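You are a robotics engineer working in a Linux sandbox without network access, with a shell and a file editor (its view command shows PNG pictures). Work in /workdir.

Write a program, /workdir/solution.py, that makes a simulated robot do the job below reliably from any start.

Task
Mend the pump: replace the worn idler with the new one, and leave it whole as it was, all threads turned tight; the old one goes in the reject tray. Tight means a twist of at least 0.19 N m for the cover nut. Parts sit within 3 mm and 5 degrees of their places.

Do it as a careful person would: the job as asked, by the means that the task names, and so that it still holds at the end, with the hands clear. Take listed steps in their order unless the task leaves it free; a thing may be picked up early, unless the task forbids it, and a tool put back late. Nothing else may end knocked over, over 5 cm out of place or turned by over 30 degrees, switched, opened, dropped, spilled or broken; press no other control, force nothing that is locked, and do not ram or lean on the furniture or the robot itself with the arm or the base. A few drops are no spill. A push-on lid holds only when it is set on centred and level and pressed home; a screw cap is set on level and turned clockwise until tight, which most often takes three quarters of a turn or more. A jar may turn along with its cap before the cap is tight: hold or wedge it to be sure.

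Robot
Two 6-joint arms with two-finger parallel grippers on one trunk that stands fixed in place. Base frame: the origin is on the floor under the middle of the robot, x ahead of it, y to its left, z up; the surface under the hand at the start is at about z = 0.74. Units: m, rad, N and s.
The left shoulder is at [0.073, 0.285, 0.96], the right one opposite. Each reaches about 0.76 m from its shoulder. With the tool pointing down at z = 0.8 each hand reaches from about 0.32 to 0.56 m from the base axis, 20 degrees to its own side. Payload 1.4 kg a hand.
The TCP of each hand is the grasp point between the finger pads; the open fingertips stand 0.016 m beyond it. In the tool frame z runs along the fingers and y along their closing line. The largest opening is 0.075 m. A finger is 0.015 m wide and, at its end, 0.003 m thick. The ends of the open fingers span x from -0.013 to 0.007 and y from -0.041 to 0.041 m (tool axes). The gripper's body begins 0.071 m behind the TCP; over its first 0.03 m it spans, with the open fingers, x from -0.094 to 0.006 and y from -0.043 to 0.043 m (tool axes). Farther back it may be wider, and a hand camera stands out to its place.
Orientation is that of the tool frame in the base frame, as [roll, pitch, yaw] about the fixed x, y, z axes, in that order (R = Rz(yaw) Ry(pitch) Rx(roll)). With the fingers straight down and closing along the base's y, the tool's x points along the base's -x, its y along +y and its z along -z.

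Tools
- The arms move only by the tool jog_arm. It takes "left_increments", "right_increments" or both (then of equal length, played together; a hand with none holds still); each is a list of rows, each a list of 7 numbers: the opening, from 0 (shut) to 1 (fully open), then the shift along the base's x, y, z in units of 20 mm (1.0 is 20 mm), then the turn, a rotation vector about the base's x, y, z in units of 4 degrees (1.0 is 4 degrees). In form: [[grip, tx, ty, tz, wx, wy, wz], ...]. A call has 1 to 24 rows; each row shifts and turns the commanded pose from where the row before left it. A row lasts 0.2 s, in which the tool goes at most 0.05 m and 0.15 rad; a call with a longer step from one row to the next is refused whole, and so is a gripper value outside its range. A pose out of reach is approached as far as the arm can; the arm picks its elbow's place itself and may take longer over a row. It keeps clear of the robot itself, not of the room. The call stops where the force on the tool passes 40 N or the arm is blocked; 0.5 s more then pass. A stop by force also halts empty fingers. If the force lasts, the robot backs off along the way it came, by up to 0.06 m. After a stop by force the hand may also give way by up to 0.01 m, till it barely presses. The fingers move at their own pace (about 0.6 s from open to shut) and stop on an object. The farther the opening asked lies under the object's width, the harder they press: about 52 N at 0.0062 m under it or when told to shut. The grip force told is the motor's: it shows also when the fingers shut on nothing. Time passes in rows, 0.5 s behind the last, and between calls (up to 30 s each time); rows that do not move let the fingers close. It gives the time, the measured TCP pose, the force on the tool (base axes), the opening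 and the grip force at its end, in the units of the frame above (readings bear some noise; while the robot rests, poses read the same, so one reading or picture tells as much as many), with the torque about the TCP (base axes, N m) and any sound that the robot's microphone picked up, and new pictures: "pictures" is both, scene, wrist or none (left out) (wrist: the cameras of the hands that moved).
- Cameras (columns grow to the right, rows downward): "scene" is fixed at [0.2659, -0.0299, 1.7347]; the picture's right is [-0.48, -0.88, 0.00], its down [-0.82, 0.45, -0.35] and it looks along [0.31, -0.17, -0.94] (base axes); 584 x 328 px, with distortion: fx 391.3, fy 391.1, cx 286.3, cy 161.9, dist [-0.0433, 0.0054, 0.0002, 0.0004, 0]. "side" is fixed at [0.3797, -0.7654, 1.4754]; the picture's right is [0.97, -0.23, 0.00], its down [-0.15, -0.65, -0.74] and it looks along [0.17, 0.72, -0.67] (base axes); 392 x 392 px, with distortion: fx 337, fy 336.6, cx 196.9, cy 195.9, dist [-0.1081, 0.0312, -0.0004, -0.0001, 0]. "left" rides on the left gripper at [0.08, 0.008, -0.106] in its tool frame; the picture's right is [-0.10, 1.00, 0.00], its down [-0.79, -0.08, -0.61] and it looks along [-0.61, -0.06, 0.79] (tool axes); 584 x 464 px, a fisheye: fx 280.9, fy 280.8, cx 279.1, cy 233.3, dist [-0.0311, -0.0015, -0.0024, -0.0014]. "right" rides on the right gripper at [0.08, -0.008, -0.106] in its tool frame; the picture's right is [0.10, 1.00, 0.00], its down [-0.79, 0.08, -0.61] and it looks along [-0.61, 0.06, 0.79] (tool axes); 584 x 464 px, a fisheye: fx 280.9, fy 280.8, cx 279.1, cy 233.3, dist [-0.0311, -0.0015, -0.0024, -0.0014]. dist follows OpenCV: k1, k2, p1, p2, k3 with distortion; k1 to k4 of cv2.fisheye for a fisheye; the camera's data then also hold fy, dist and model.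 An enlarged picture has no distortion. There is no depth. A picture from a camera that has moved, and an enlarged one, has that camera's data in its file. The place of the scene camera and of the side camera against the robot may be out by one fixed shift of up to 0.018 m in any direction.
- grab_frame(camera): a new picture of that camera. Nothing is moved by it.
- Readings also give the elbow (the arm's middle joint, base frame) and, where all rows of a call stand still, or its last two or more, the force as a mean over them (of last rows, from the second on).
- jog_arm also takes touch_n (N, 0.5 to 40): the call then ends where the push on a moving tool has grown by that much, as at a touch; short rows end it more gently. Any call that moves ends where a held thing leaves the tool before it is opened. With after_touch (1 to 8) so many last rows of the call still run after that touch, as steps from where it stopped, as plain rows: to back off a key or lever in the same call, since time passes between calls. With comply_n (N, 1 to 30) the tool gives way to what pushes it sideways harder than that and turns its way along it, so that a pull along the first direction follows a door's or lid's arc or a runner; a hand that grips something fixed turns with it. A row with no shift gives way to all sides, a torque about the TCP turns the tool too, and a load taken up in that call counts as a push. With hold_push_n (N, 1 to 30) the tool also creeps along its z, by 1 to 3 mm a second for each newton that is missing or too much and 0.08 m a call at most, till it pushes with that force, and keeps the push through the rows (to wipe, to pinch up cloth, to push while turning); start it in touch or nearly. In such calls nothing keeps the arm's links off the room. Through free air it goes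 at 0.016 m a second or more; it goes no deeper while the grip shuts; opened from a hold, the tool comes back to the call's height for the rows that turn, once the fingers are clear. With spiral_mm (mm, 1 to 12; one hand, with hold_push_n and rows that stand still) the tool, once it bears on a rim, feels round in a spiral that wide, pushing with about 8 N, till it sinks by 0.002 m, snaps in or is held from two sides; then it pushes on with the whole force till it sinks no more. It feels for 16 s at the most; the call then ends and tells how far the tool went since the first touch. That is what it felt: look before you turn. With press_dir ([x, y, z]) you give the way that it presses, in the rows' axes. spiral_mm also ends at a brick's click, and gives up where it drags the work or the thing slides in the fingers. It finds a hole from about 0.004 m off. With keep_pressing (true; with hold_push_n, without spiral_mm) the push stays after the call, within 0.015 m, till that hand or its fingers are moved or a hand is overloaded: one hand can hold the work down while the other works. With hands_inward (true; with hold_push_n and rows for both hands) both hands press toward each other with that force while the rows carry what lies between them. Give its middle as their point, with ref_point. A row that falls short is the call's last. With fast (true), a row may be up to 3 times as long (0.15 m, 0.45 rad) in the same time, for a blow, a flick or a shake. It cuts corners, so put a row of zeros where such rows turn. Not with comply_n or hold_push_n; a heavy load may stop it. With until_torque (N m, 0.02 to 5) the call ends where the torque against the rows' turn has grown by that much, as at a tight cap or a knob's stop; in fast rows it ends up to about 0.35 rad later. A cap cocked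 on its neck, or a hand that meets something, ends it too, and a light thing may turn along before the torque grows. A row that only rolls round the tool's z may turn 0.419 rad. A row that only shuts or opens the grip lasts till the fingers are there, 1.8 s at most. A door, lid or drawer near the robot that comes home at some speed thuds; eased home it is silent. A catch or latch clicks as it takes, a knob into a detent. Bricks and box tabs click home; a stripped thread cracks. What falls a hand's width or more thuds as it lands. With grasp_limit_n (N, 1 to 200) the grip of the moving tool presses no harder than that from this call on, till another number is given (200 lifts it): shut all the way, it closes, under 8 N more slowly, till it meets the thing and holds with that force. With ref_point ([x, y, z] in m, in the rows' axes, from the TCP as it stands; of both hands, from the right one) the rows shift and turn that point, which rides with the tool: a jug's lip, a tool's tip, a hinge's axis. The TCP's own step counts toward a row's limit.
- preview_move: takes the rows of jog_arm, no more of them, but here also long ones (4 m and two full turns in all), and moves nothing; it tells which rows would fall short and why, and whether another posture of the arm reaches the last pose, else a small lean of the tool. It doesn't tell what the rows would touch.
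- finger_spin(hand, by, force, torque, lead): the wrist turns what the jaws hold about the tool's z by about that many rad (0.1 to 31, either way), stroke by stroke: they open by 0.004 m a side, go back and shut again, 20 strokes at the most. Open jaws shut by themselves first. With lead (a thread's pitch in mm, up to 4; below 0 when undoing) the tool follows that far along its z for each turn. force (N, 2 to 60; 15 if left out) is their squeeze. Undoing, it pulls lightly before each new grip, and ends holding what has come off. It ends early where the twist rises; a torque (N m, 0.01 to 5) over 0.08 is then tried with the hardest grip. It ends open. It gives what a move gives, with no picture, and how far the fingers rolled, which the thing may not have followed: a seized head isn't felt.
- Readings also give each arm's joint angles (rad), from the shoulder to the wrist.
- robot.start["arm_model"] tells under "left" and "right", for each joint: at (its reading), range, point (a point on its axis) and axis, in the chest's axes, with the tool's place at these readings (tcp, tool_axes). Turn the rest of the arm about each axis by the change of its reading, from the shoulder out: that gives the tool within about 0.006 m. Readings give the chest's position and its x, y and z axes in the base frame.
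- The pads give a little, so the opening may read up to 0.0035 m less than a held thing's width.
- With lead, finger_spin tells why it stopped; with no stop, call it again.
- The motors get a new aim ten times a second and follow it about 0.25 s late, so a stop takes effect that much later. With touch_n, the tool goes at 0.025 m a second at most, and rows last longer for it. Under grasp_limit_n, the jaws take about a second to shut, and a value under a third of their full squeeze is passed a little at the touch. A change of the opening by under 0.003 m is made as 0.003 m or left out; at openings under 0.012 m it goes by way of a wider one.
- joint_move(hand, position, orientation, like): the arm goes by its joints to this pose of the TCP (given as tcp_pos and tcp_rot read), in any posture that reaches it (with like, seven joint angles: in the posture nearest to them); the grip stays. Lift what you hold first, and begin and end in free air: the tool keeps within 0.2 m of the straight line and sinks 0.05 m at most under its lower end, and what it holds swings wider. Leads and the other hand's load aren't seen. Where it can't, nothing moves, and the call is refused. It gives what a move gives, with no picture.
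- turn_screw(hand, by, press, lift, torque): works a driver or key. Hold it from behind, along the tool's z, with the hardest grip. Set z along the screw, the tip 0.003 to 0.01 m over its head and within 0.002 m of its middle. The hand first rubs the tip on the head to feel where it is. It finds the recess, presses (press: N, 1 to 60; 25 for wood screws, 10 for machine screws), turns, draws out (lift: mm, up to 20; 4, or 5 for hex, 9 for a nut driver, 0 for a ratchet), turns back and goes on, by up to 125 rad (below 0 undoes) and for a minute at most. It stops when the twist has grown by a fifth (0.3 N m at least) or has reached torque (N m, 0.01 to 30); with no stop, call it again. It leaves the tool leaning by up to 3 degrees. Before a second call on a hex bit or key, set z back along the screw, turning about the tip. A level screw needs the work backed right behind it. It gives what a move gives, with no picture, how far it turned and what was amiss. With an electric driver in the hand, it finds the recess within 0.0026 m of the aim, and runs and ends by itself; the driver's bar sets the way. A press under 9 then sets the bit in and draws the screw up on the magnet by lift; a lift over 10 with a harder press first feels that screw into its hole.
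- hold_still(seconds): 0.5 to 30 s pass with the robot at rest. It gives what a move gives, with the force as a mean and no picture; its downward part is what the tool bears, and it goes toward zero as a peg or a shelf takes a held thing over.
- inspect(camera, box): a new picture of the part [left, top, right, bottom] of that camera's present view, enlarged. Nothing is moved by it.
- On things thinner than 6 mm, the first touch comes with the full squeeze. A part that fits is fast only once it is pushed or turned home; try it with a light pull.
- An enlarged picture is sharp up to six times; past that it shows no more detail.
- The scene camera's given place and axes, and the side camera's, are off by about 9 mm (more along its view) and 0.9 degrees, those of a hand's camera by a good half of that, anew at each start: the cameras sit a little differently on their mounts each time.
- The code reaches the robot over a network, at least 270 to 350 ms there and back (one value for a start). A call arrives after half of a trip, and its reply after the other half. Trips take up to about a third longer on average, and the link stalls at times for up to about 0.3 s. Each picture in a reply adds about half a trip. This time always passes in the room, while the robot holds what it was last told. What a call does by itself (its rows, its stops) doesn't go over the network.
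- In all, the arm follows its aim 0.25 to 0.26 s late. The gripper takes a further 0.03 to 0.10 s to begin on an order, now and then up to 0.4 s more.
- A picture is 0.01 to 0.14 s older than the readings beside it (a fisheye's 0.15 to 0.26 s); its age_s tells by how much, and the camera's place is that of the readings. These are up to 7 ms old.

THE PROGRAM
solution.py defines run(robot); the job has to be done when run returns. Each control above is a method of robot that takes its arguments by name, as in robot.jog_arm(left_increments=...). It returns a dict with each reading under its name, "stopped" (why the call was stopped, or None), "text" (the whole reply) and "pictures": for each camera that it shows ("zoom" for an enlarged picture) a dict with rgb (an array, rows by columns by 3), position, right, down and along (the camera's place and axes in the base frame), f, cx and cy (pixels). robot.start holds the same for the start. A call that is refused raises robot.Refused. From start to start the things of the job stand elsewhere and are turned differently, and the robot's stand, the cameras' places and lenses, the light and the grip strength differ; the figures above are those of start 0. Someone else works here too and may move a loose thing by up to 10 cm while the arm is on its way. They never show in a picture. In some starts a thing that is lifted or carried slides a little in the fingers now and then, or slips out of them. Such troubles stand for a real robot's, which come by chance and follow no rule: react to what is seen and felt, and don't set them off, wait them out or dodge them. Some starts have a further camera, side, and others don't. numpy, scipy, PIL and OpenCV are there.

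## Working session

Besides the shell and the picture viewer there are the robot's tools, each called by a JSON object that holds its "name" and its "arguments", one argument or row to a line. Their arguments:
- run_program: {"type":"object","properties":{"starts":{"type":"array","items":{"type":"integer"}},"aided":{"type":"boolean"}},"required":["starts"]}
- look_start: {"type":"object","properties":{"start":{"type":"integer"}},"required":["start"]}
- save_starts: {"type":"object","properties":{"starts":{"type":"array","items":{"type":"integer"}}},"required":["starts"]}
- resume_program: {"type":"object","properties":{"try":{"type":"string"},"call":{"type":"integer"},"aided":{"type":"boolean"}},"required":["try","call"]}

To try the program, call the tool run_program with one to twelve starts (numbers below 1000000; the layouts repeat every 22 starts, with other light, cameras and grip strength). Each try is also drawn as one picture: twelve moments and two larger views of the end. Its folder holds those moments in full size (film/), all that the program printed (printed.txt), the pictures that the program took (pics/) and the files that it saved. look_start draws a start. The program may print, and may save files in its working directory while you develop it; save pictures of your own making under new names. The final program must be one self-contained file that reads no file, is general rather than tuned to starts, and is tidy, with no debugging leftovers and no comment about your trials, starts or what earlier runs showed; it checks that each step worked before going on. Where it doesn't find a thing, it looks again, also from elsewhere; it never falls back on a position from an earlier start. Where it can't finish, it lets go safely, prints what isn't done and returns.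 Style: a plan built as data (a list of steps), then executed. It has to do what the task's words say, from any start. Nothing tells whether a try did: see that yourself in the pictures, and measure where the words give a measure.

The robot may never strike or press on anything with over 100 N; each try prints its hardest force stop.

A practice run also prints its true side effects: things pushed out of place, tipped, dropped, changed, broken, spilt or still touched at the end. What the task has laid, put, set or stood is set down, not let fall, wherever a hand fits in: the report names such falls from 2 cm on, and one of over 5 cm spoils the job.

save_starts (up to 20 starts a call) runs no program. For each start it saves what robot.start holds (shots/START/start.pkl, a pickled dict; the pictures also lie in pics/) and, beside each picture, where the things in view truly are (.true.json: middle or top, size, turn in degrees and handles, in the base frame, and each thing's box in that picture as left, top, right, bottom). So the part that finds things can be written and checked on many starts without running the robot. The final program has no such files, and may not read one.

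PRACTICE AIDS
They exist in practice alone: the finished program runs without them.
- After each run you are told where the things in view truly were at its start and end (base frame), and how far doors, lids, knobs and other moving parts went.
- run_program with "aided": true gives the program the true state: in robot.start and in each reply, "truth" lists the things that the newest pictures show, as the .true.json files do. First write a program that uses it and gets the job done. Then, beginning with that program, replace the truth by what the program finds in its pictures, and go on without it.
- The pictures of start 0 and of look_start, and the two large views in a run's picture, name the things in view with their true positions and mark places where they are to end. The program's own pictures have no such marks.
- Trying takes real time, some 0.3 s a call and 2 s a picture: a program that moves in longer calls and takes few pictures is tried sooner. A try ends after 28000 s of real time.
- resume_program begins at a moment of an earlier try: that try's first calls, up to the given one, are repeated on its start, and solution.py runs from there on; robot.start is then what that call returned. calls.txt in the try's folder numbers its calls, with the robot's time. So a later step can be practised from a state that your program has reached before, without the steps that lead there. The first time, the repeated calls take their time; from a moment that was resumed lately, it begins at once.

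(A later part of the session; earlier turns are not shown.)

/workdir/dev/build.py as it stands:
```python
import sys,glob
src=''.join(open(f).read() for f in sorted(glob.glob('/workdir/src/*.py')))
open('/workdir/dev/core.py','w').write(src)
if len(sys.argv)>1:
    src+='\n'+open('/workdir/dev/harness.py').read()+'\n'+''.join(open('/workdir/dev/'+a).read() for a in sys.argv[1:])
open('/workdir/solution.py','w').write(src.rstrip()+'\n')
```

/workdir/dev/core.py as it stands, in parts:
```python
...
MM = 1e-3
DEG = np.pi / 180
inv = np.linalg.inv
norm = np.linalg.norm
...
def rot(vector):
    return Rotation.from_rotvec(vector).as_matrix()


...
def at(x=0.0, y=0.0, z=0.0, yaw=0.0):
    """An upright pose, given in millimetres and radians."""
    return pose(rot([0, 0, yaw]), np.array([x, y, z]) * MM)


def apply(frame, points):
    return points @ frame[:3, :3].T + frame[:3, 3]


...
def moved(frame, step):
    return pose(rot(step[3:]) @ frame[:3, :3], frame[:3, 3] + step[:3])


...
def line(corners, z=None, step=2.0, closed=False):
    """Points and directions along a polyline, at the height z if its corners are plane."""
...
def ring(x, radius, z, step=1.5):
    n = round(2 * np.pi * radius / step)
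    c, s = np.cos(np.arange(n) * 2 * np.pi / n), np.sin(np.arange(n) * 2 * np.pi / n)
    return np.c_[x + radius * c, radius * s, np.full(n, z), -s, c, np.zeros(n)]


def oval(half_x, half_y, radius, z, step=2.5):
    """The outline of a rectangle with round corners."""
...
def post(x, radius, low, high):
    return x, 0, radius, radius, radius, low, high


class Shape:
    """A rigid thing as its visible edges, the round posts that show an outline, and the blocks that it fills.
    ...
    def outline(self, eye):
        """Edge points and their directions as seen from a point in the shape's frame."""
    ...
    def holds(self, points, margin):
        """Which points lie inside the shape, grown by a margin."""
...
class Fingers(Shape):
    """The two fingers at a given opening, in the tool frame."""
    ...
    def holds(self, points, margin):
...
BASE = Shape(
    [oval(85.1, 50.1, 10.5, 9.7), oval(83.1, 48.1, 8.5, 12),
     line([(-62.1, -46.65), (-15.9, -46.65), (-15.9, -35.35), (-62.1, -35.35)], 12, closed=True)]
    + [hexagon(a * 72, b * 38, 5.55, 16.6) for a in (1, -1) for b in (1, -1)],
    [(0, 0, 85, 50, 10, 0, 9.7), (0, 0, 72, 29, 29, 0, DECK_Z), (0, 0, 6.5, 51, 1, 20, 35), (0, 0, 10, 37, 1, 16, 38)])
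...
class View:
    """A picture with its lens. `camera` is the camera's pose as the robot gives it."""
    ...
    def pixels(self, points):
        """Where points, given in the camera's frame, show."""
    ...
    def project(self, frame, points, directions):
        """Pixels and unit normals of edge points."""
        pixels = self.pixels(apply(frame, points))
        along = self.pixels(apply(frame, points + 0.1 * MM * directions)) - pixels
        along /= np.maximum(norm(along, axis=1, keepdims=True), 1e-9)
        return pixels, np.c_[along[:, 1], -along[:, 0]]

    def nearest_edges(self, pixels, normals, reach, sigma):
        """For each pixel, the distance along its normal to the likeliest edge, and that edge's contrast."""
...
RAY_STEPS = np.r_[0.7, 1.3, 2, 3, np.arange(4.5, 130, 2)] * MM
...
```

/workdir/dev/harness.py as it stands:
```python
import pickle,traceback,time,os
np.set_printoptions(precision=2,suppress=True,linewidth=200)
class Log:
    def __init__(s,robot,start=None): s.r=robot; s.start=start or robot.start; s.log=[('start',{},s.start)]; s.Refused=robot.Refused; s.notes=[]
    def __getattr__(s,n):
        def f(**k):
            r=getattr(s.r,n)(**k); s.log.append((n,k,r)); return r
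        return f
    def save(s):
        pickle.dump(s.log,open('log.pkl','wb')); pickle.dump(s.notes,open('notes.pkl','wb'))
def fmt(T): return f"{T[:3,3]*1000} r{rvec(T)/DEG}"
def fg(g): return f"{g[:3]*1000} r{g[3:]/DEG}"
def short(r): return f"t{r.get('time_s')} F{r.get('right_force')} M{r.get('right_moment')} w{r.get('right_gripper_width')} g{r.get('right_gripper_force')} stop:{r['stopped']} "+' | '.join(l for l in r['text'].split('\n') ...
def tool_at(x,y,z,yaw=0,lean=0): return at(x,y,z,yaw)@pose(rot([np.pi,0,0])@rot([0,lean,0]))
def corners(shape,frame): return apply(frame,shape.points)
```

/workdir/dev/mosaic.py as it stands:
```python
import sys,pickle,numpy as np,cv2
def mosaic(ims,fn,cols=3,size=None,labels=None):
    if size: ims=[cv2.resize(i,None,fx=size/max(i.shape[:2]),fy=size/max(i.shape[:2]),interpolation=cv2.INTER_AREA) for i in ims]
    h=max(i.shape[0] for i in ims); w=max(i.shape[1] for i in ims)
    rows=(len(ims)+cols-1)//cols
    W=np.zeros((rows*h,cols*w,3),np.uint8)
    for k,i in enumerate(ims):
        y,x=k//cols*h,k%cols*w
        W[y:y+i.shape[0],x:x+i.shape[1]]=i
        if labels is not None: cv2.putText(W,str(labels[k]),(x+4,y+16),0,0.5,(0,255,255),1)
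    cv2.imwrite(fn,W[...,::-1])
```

View /workdir/dev/m2.png

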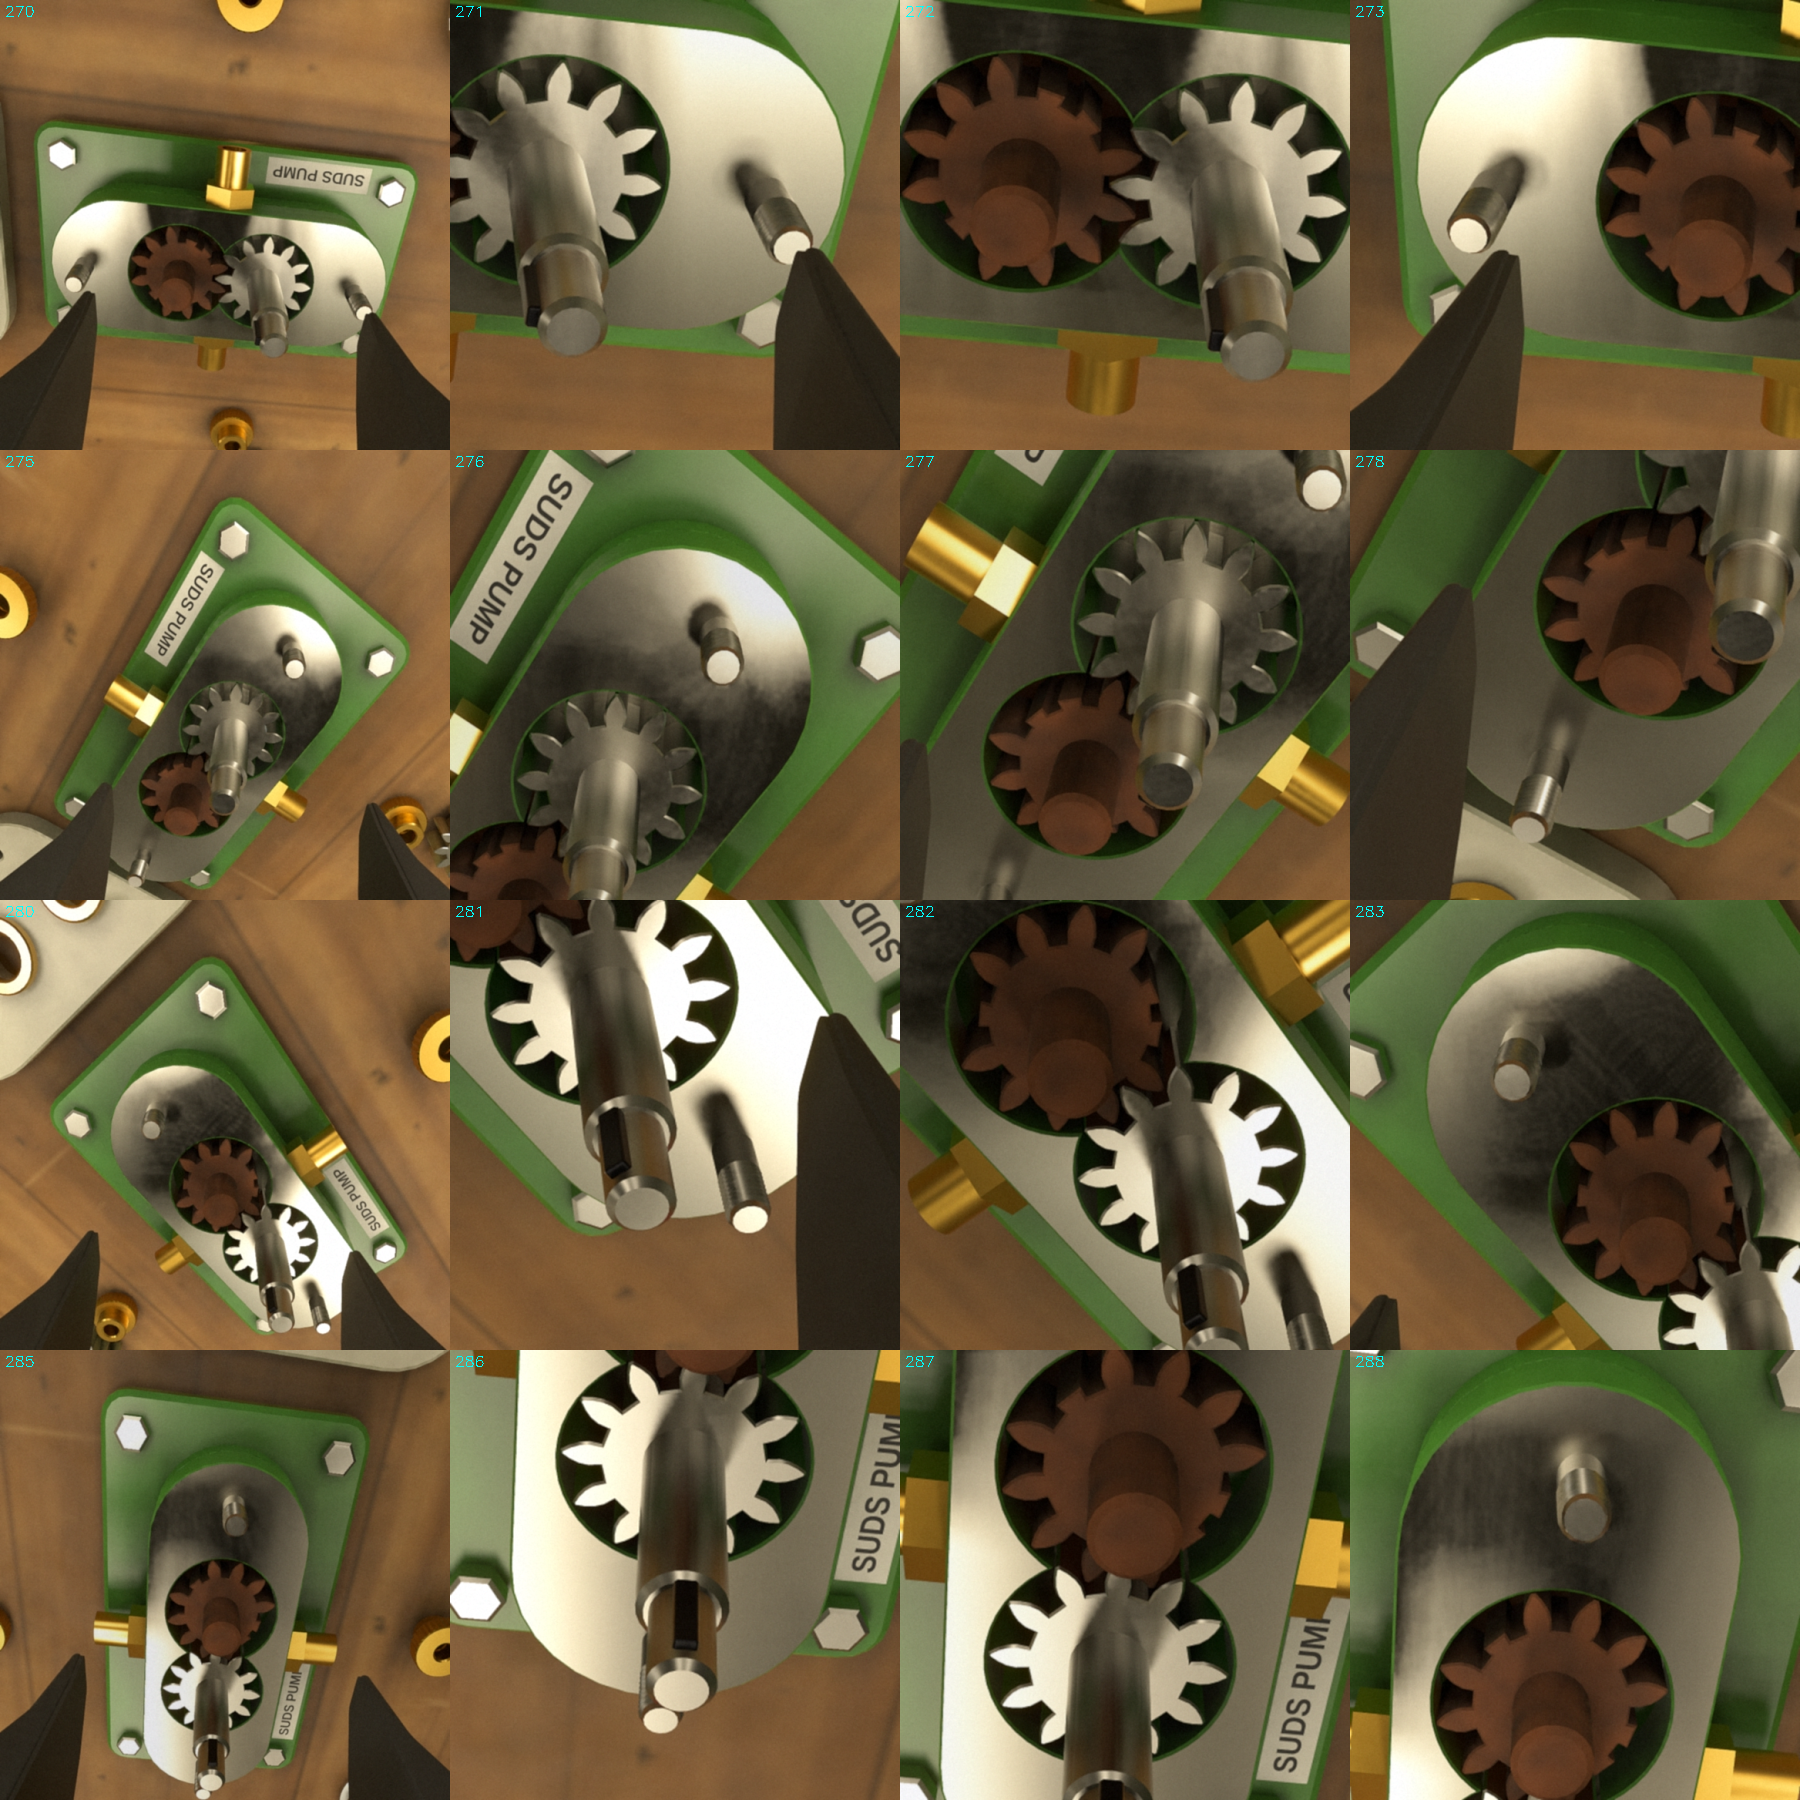

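View /workdir/dev/m1.png

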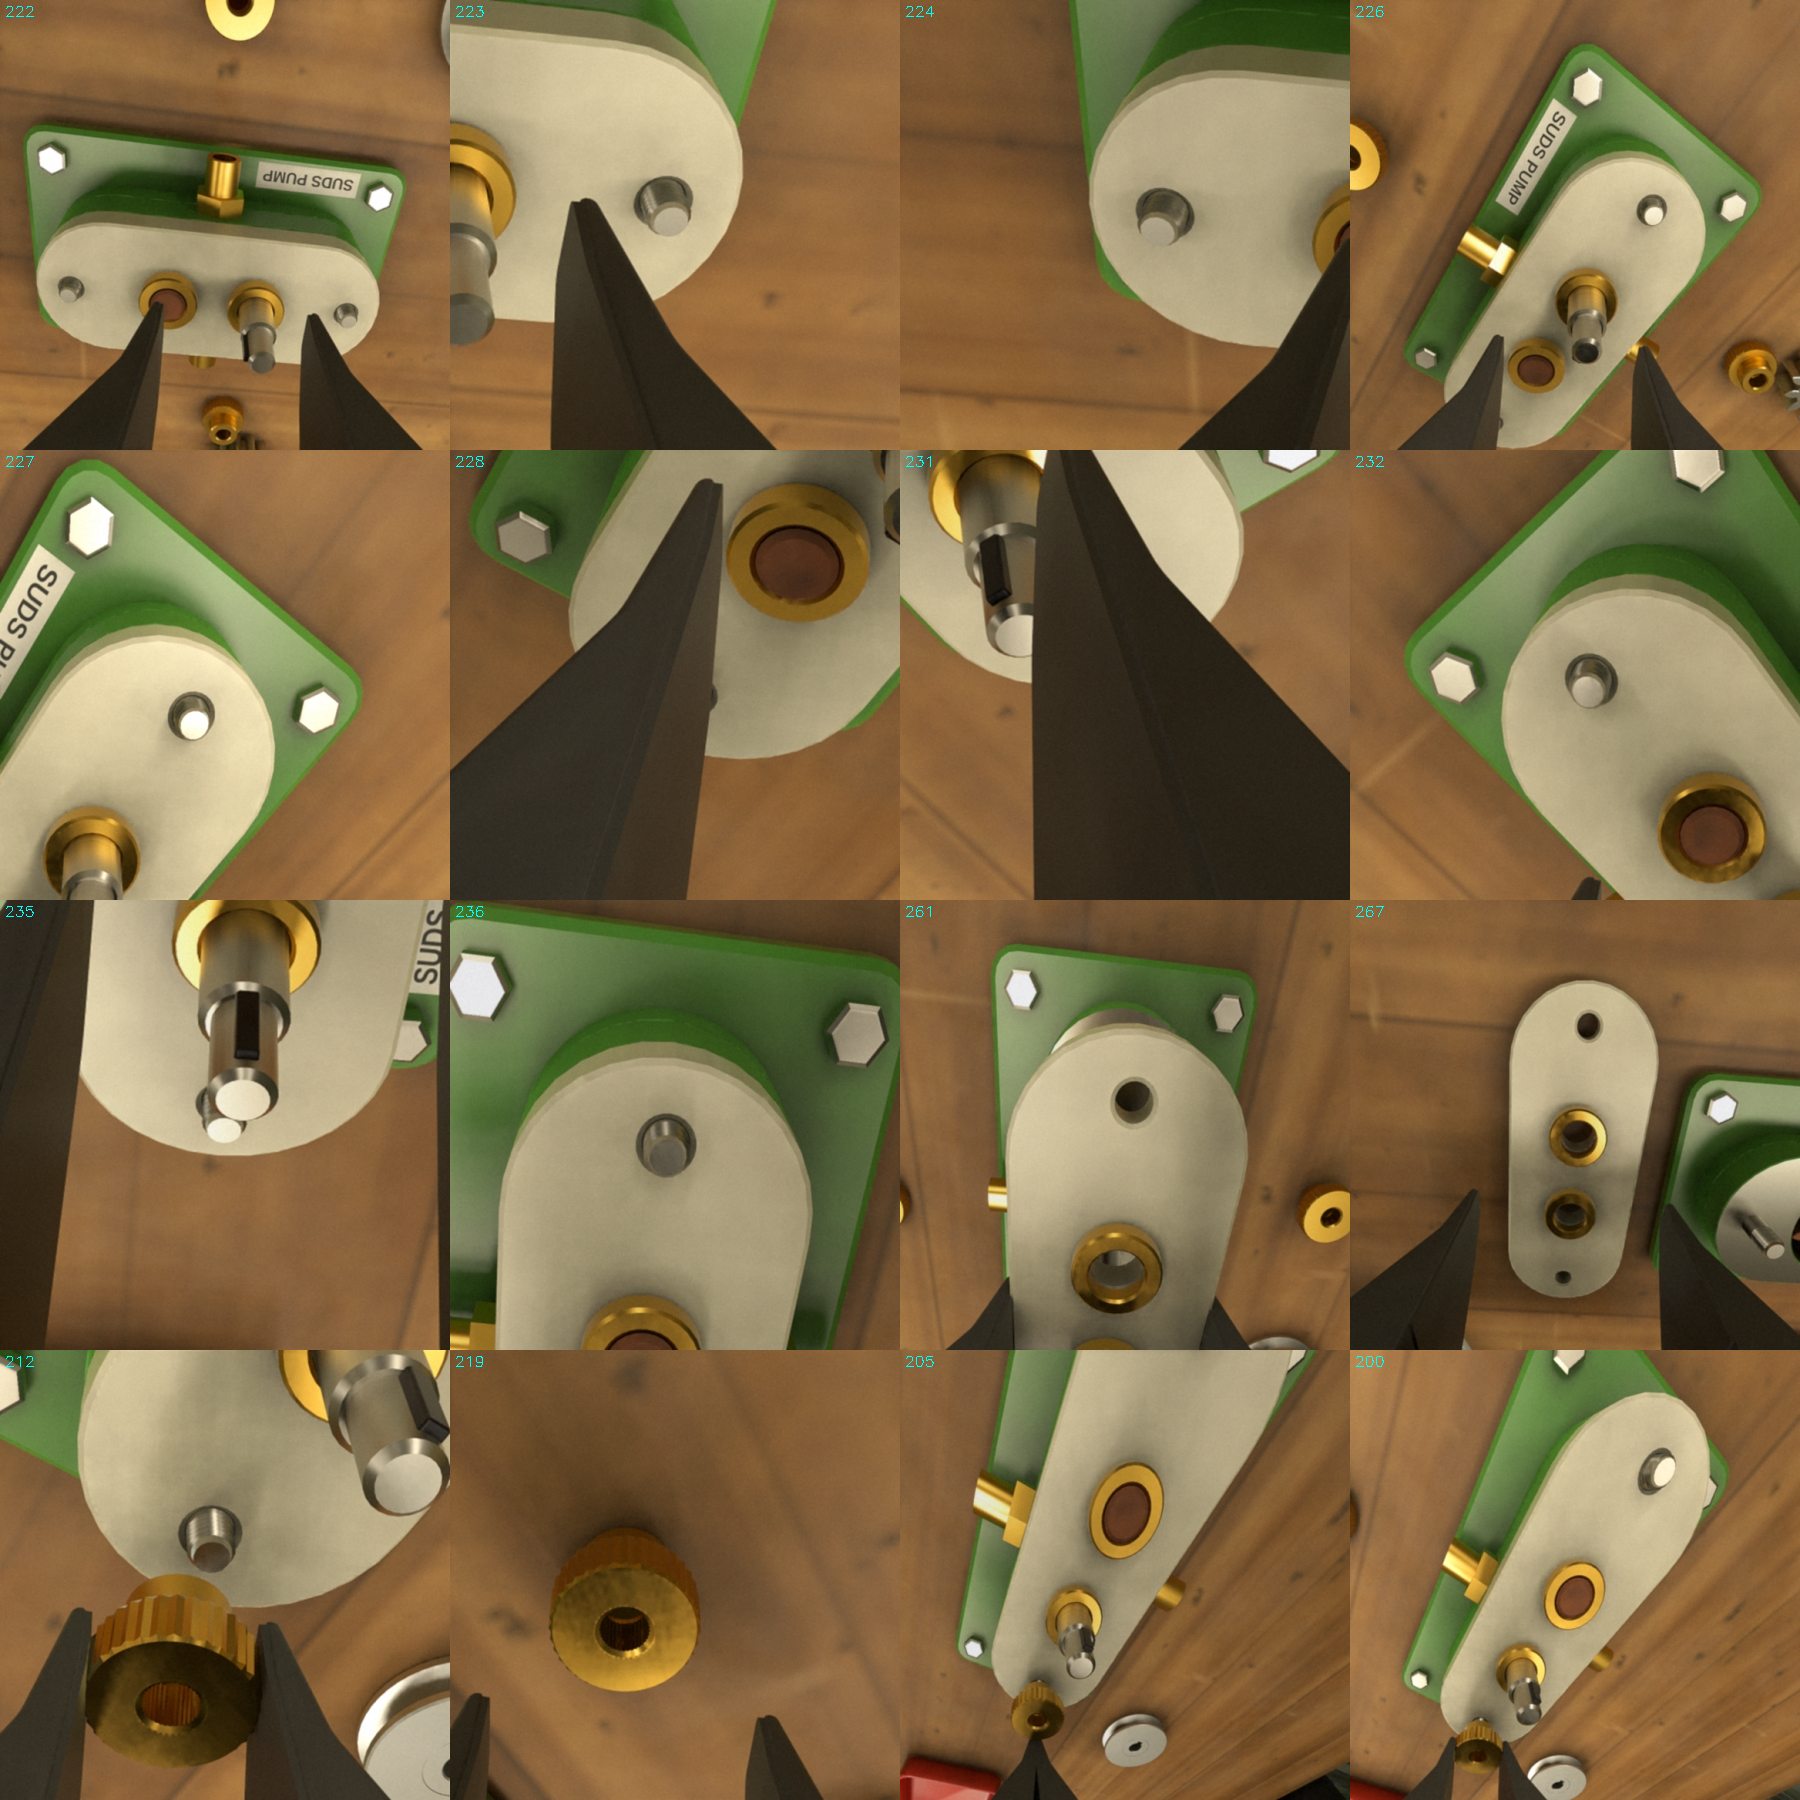

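```bash
cd /workdir && python3 dev/build.py && cat > dev/t6.py <<'E'
import sys,pickle;sys.path.insert(0,'/workdir/dev')
from core import *
from mosaic import mosaic
L=pickle.load(open('/workdir/runs/009_start0/log.pkl','rb'));N={n[0]:n for n in pickle.load(open('/workdir/runs/009_start0/notes.pkl','rb'))}
def V(i): return View(L[i][2]['pictures']['zoom'])
def rect(v,C,z,x0,x1,y0,y1,res):
    X,Y=np.meshgrid(np.arange(x0,x1,res),np.arange(y1,y0,-res))
    u=v.pixels(apply(C,np.c_[X.ravel(),Y.ravel(),np.full(X.size,z)]*MM)).reshape(*X.shape,2).astype(np.float32)
    im=cv2.remap(v.rgb,u[...,0],u[...,1],cv2.INTER_CUBIC)
    for x in range(int(np.ceil(x0/10))*10,int(x1),10):
        for y in range(int(np.ceil(y0/10))*10,int(y1),10): cv2.drawMarker(im,(round((x-x0)/res),round((y1-y)/res)),(0,255,255),0,5)
    return im
if __name__=='__main__':
    mosaic([rect(V(i),N[i][3],42,-45,45,-28,28,.1) for i in (272,277,282,287,271,286)],'/workdir/dev/m1.png',2)
E
python3 dev/t6.py
```

```text
(no output)
```

View /workdir/dev/m1.png

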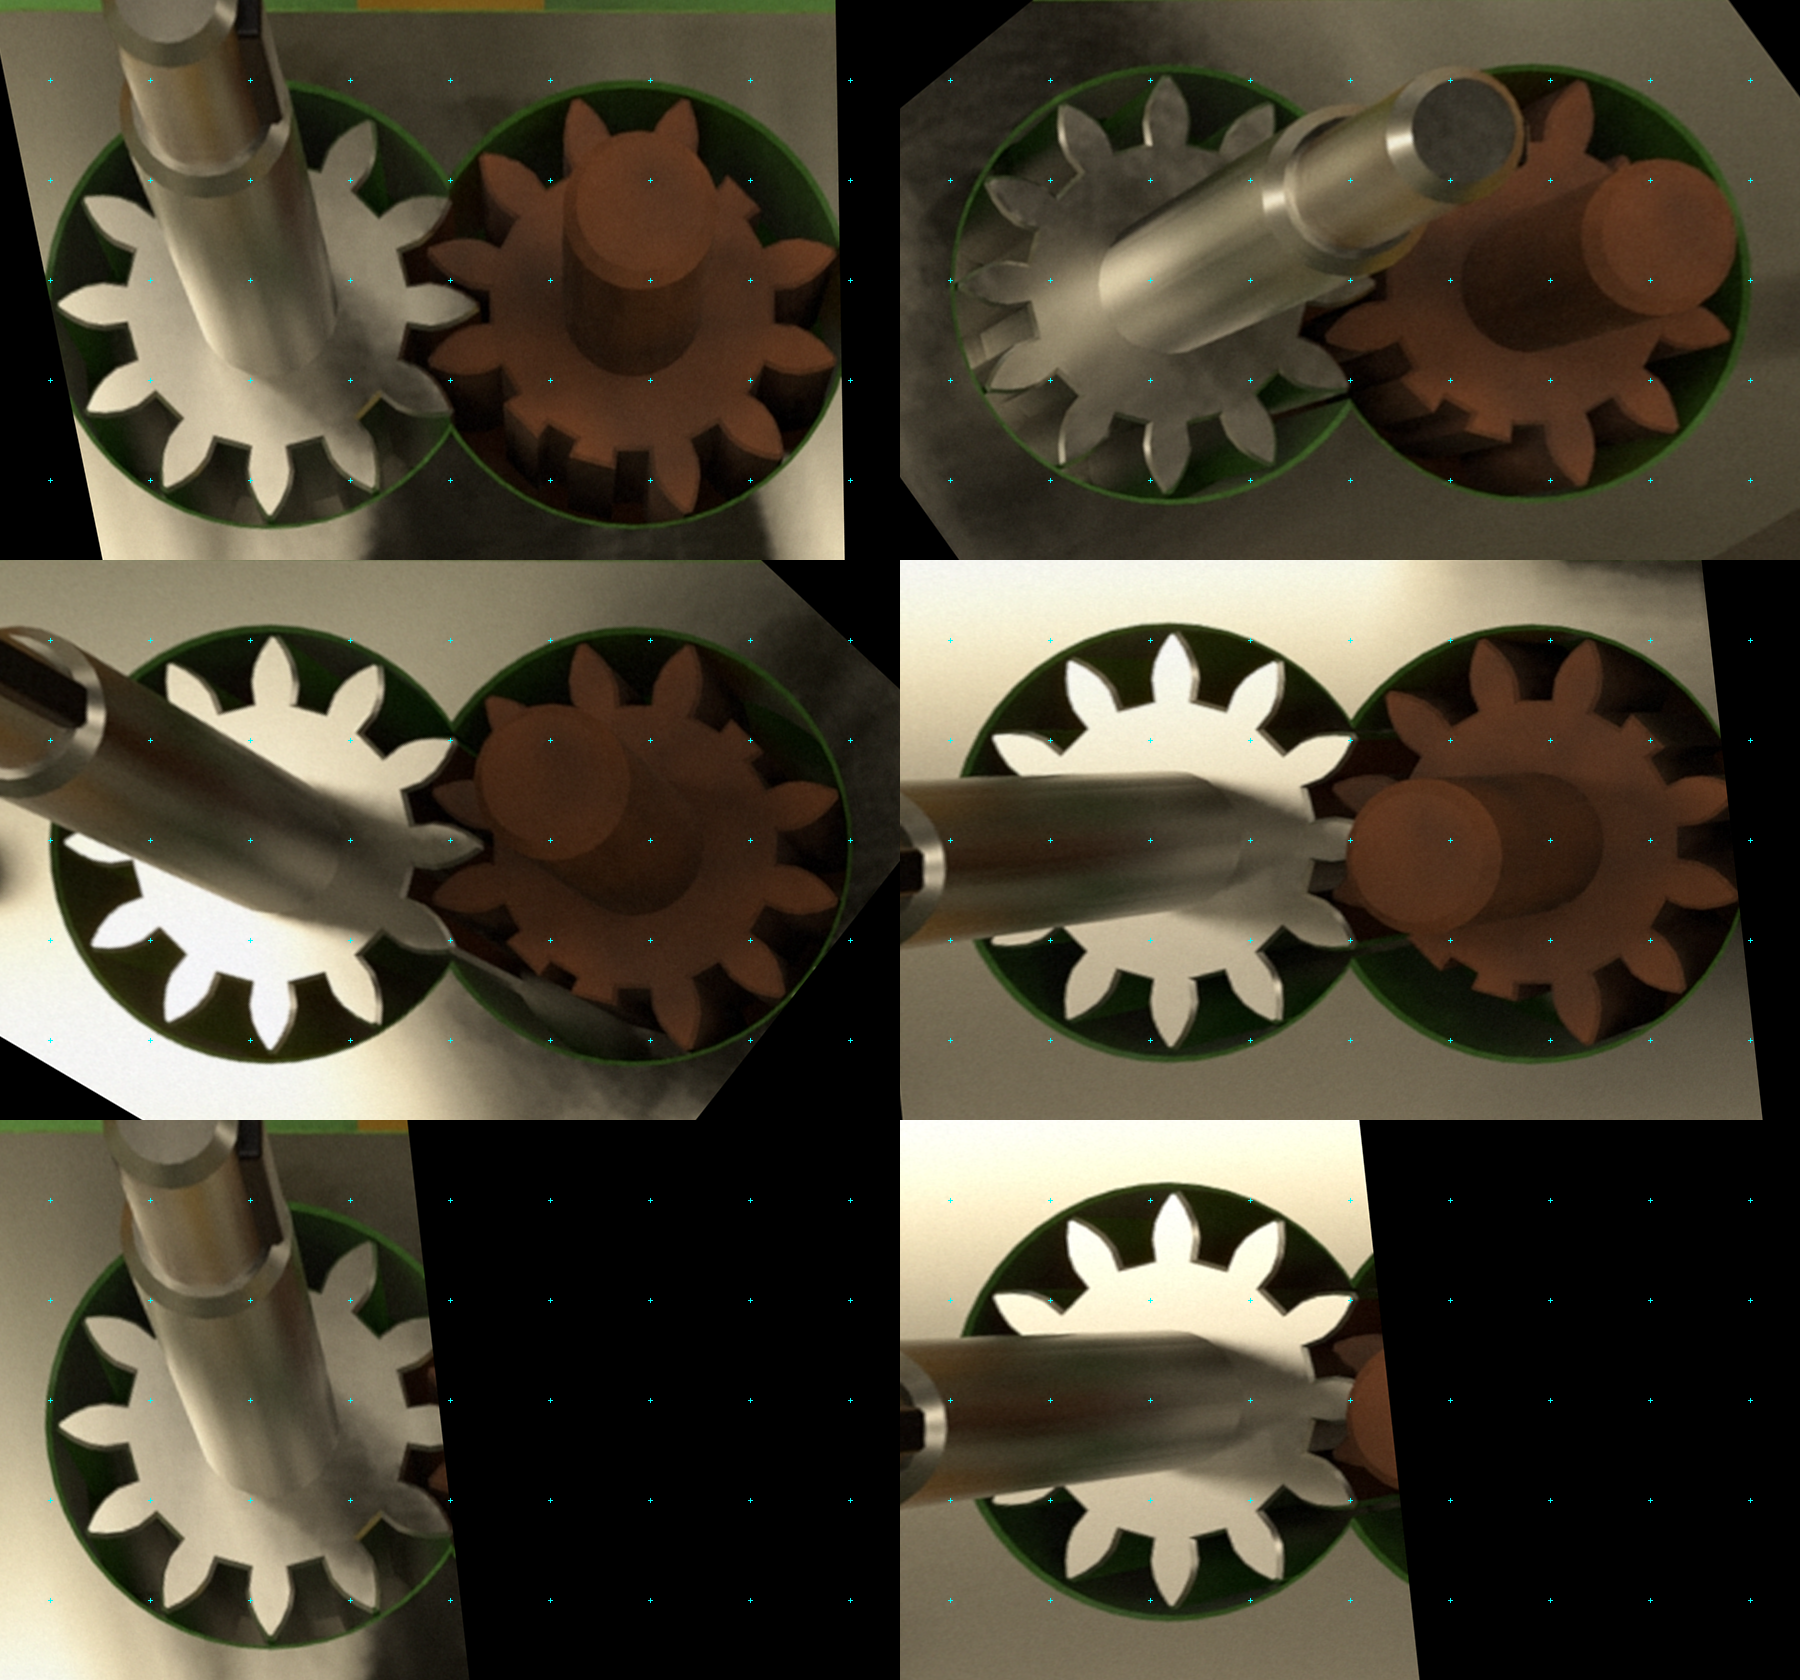

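```bash
cd /workdir && cat > dev/ba2.py <<'E'
import sys,pickle;sys.path.insert(0,'/workdir/dev')
from core import *
from mosaic import mosaic
np.set_printoptions(precision=2,suppress=True,linewidth=200)
def load(run):
    L=pickle.load(open(f'/workdir/runs/{run}/log.pkl','rb'));N={n[0]:n for n in pickle.load(open(f'/workdir/runs/{run}/notes.pkl','rb'))}
    return L,N
def vis(v,C,bodies,others):
    """all model points (group frame) + visibility mask"""
    P=[];D=[]
    for sh,pl in bodies:
        p,d=sh.outline(inv(C@pl)[:3,3]);P.append(apply(pl,p));D.append(d@pl[:3,:3].T)
    P=np.vstack(P);D=np.vstack(D);Q=apply(C,P);u=v.pixels(Q);ok=((u>3)&(u<v.size-4)).all(1)
    rays=(Q[:,None]*(1-RAY_STEPS[:,None]/norm(Q,axis=1)[:,None,None])).reshape(-1,3);h=np.zeros(len(rays),bool)
    for sh,f in [(s,C@p) for s,p in bodies]+others: h|=sh.holds(apply(inv(f),rays),-.25*MM)
    return P,D,ok&~h.reshape(-1,len(RAY_STEPS)).any(1)
def bundle(model,par,free,groups,reaches=(6,4,3,2,2,1.5,1.5,1.2)):
    """groups: dict(C,views,others); model(par,group)->bodies"""
    for reach in reaches:
        n=len(free);H=np.eye(n)*.3;b=np.zeros(n);st=[]
        for g in groups:
            C=g['C'];B=model(par,g);Js=[];Ks=[];O=[];W=[]
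            alt=[]
            for k in free:
                P=[];
                for sh,pl in model({**par,k:par[k]+.002},g): P.append(apply(pl,sh.outline(inv(C@pl)[:3,3])[0]))
                alt.append(np.vstack(P))
            for v in g['views']:
                P,D,ok=vis(v,C,B,g['others'])
                if ok.sum()<5: continue
                u,nn=v.project(C,P[ok],D[ok]);off,c=v.nearest_edges(u,nn,reach,1.6 if reach>2 else 1.)
                Js.append(np.stack([((v.pixels(apply(C@moved(np.eye(4),1e-5*e),P[ok]))-u)*nn).sum(1)/1e-5 for e in np.eye(6)],1))
                Ks.append(np.stack([((v.pixels(apply(C,a[ok]))-u)*nn).sum(1)/.002 if a.shape==P.shape else np.zeros(ok.sum()) for a in alt],1))
                O.append(off);W.append(c/(c+8)/(1+(off/(.4*reach))**2))
            J,K,off,w=np.vstack(Js),np.vstack(Ks),np.concatenate(O),np.concatenate(W)
            A=inv(J.T@(J*w[:,None])+np.diag(g.get('stiff',[1e-3]*6)));Bm=J.T@(K*w[:,None]);r=J.T@(w*off)
            H+=K.T@(K*w[:,None])-Bm.T@A@Bm;b+=K.T@(w*off)-Bm.T@A@r;st.append((A,Bm,r));g['off']=off
        d=np.linalg.solve(H,b)
        for k,x in zip(free,d): par[k]+=x
        for g,(A,Bm,r) in zip(groups,st): g['C']=g['C']@moved(np.eye(4),A@(r-Bm@d))
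    print(' '.join(f'{k}={par[k]:.2f}({s:.2f})' for k,s in zip(free,np.sqrt(np.diag(inv(H))))))
    print('med',[round(float(np.median(abs(g['off']))),2) for g in groups])
def draw(v,C,bodies,others,k=2):
    P,D,ok=vis(v,C,bodies,others);im=cv2.resize(v.rgb,None,fx=k,fy=k,interpolation=cv2.INTER_CUBIC)
    for x,y in (v.pixels(apply(C,P[ok]))+.5)*k-.5: cv2.circle(im,(int(x*16),int(y*16)),20,(255,0,255),-1,cv2.LINE_AA,4)
    return im
def shift(e,x): e=e.copy();e[:,0]+=x;return e
def cavity(r,z): 
    e=np.vstack([ring(18,r,z,1.5*r/22),ring(-18,r,z,1.5*r/22)]);a=np.vstack([ring(18,22,z),ring(-18,22,z)]);n=len(e)//2
    return e[np.r_[a[:n,0]>1,a[n:,0]<-1]]
def rng(x,r,z,n=40): return ring(x,r,z,2*np.pi*r/n)
def teeth(prof,z):
    out=[]
    for k in range(12):
        R=rot([0,0,k*np.pi/6]);pts=[(a,-b) for a,b in prof]+[(a,b) for a,b in prof[::-1]]
        for seg in (pts[:len(prof)],pts[len(prof):],[pts[-1],(R[:2,:2]*0+rot([0,0,np.pi/6])[:2,:2])@pts[0]]):
            e=line(seg,z,step=100);e=np.c_[e[:,:3]@R.T,e[:,3:]@R.T];out.append(e)
    return np.vstack(out)
E
cat > dev/t7.py <<'E'
from ba2 import *
L,N=load('009_start0')
V=lambda i:View(L[i][2]['pictures']['zoom'])
G=[dict(C=N[i][3],views=[V(i+k) for k in range(4)],others=[(Fingers(N[i][5]),inv(N[i][4]))]) for i in (270,275,280,285)]
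par=dict(dx=71.5,dy=28.5,dz=42,cr=22,sr=3,sz=64,sx=58,tr=3.6,tz=99,hr=7,hz=81,gz=41.6,ir=6,iz=63.5,w0=1.8,w1=2.1,w2=2,w3=1.2,w4=.3,r0=14,ya=0,s2=4,sh=7,su=5,ih=7)
def model(p,g):
    deck=Shape([oval(p['dx'],p['dy'],p['dy'],p['dz']),cavity(p['cr'],p['dz'])]+[rng(s*p['sx'],p['sr'],p['sz'],20) for s in(1,-1)],[],[post(s*58,p['s2'],50,63) for s in (1,-1)])
    prof=[(p['r0'],p['w0']),(15.5,p['w1']),(17.3,p['w2']),(19.2,p['w3']),(20.8,p['w4'])]
    drv=Shape([teeth(prof,p['gz']),rng(0,p['tr'],p['tz'],24),rng(0,p['hr'],p['hz'])],[],[post(0,p['sh'],43,80),post(0,p['su'],83,97)])
    idl=Shape([rng(0,p['ir'],p['iz'])],[],[post(0,p['ih'],43,62)])
    return [(BASE,at()),(deck,at()),(drv,at(-18,0,0,p['ya']*DEG)),(idl,at(18,0,0))]
G[0]['C']=G[0]['C']@at(.3,-2.4,0)
bundle(model,par,list(par),G)
mosaic([draw(G[a]['views'][b],G[a]['C'],model(par,0),G[a]['others']) for a,b in((0,0),(0,1),(1,2),(2,1),(3,1),(3,3))],'/workdir/dev/m1.png',3,660)
pickle.dump([g['C'] for g in G],open('/workdir/dev/open_C.pkl','wb'))
E
cd dev && time python3 t7.py
```

```text
dx=71.46(0.03) dy=28.61(0.01) dz=42.15(0.05) cr=21.76(0.01) sr=3.02(0.02) sz=63.09(0.07) sx=57.91(0.03) tr=3.79(0.02) tz=99.38(0.08) hr=6.98(0.01) hz=81.11(0.08) gz=41.92(0.05) ir=6.04(0.02) iz=64.87(0.09) w0=1.72(0.78) w1=2.04(0.82) w2=2.05(0.82) w3=1.15(0.82) w4=0.19(0.82) r0=13.87(0.21) ya=-0.01(0.03) s2=3.80(0.02) sh=6.97(0.01) su=4.98(0.02) ih=6.91(0.02)
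med [0.61, 0.63, 0.69, 0.54]
real	0m6.445s
user	0m11.853s
sys	0m0.277s
```

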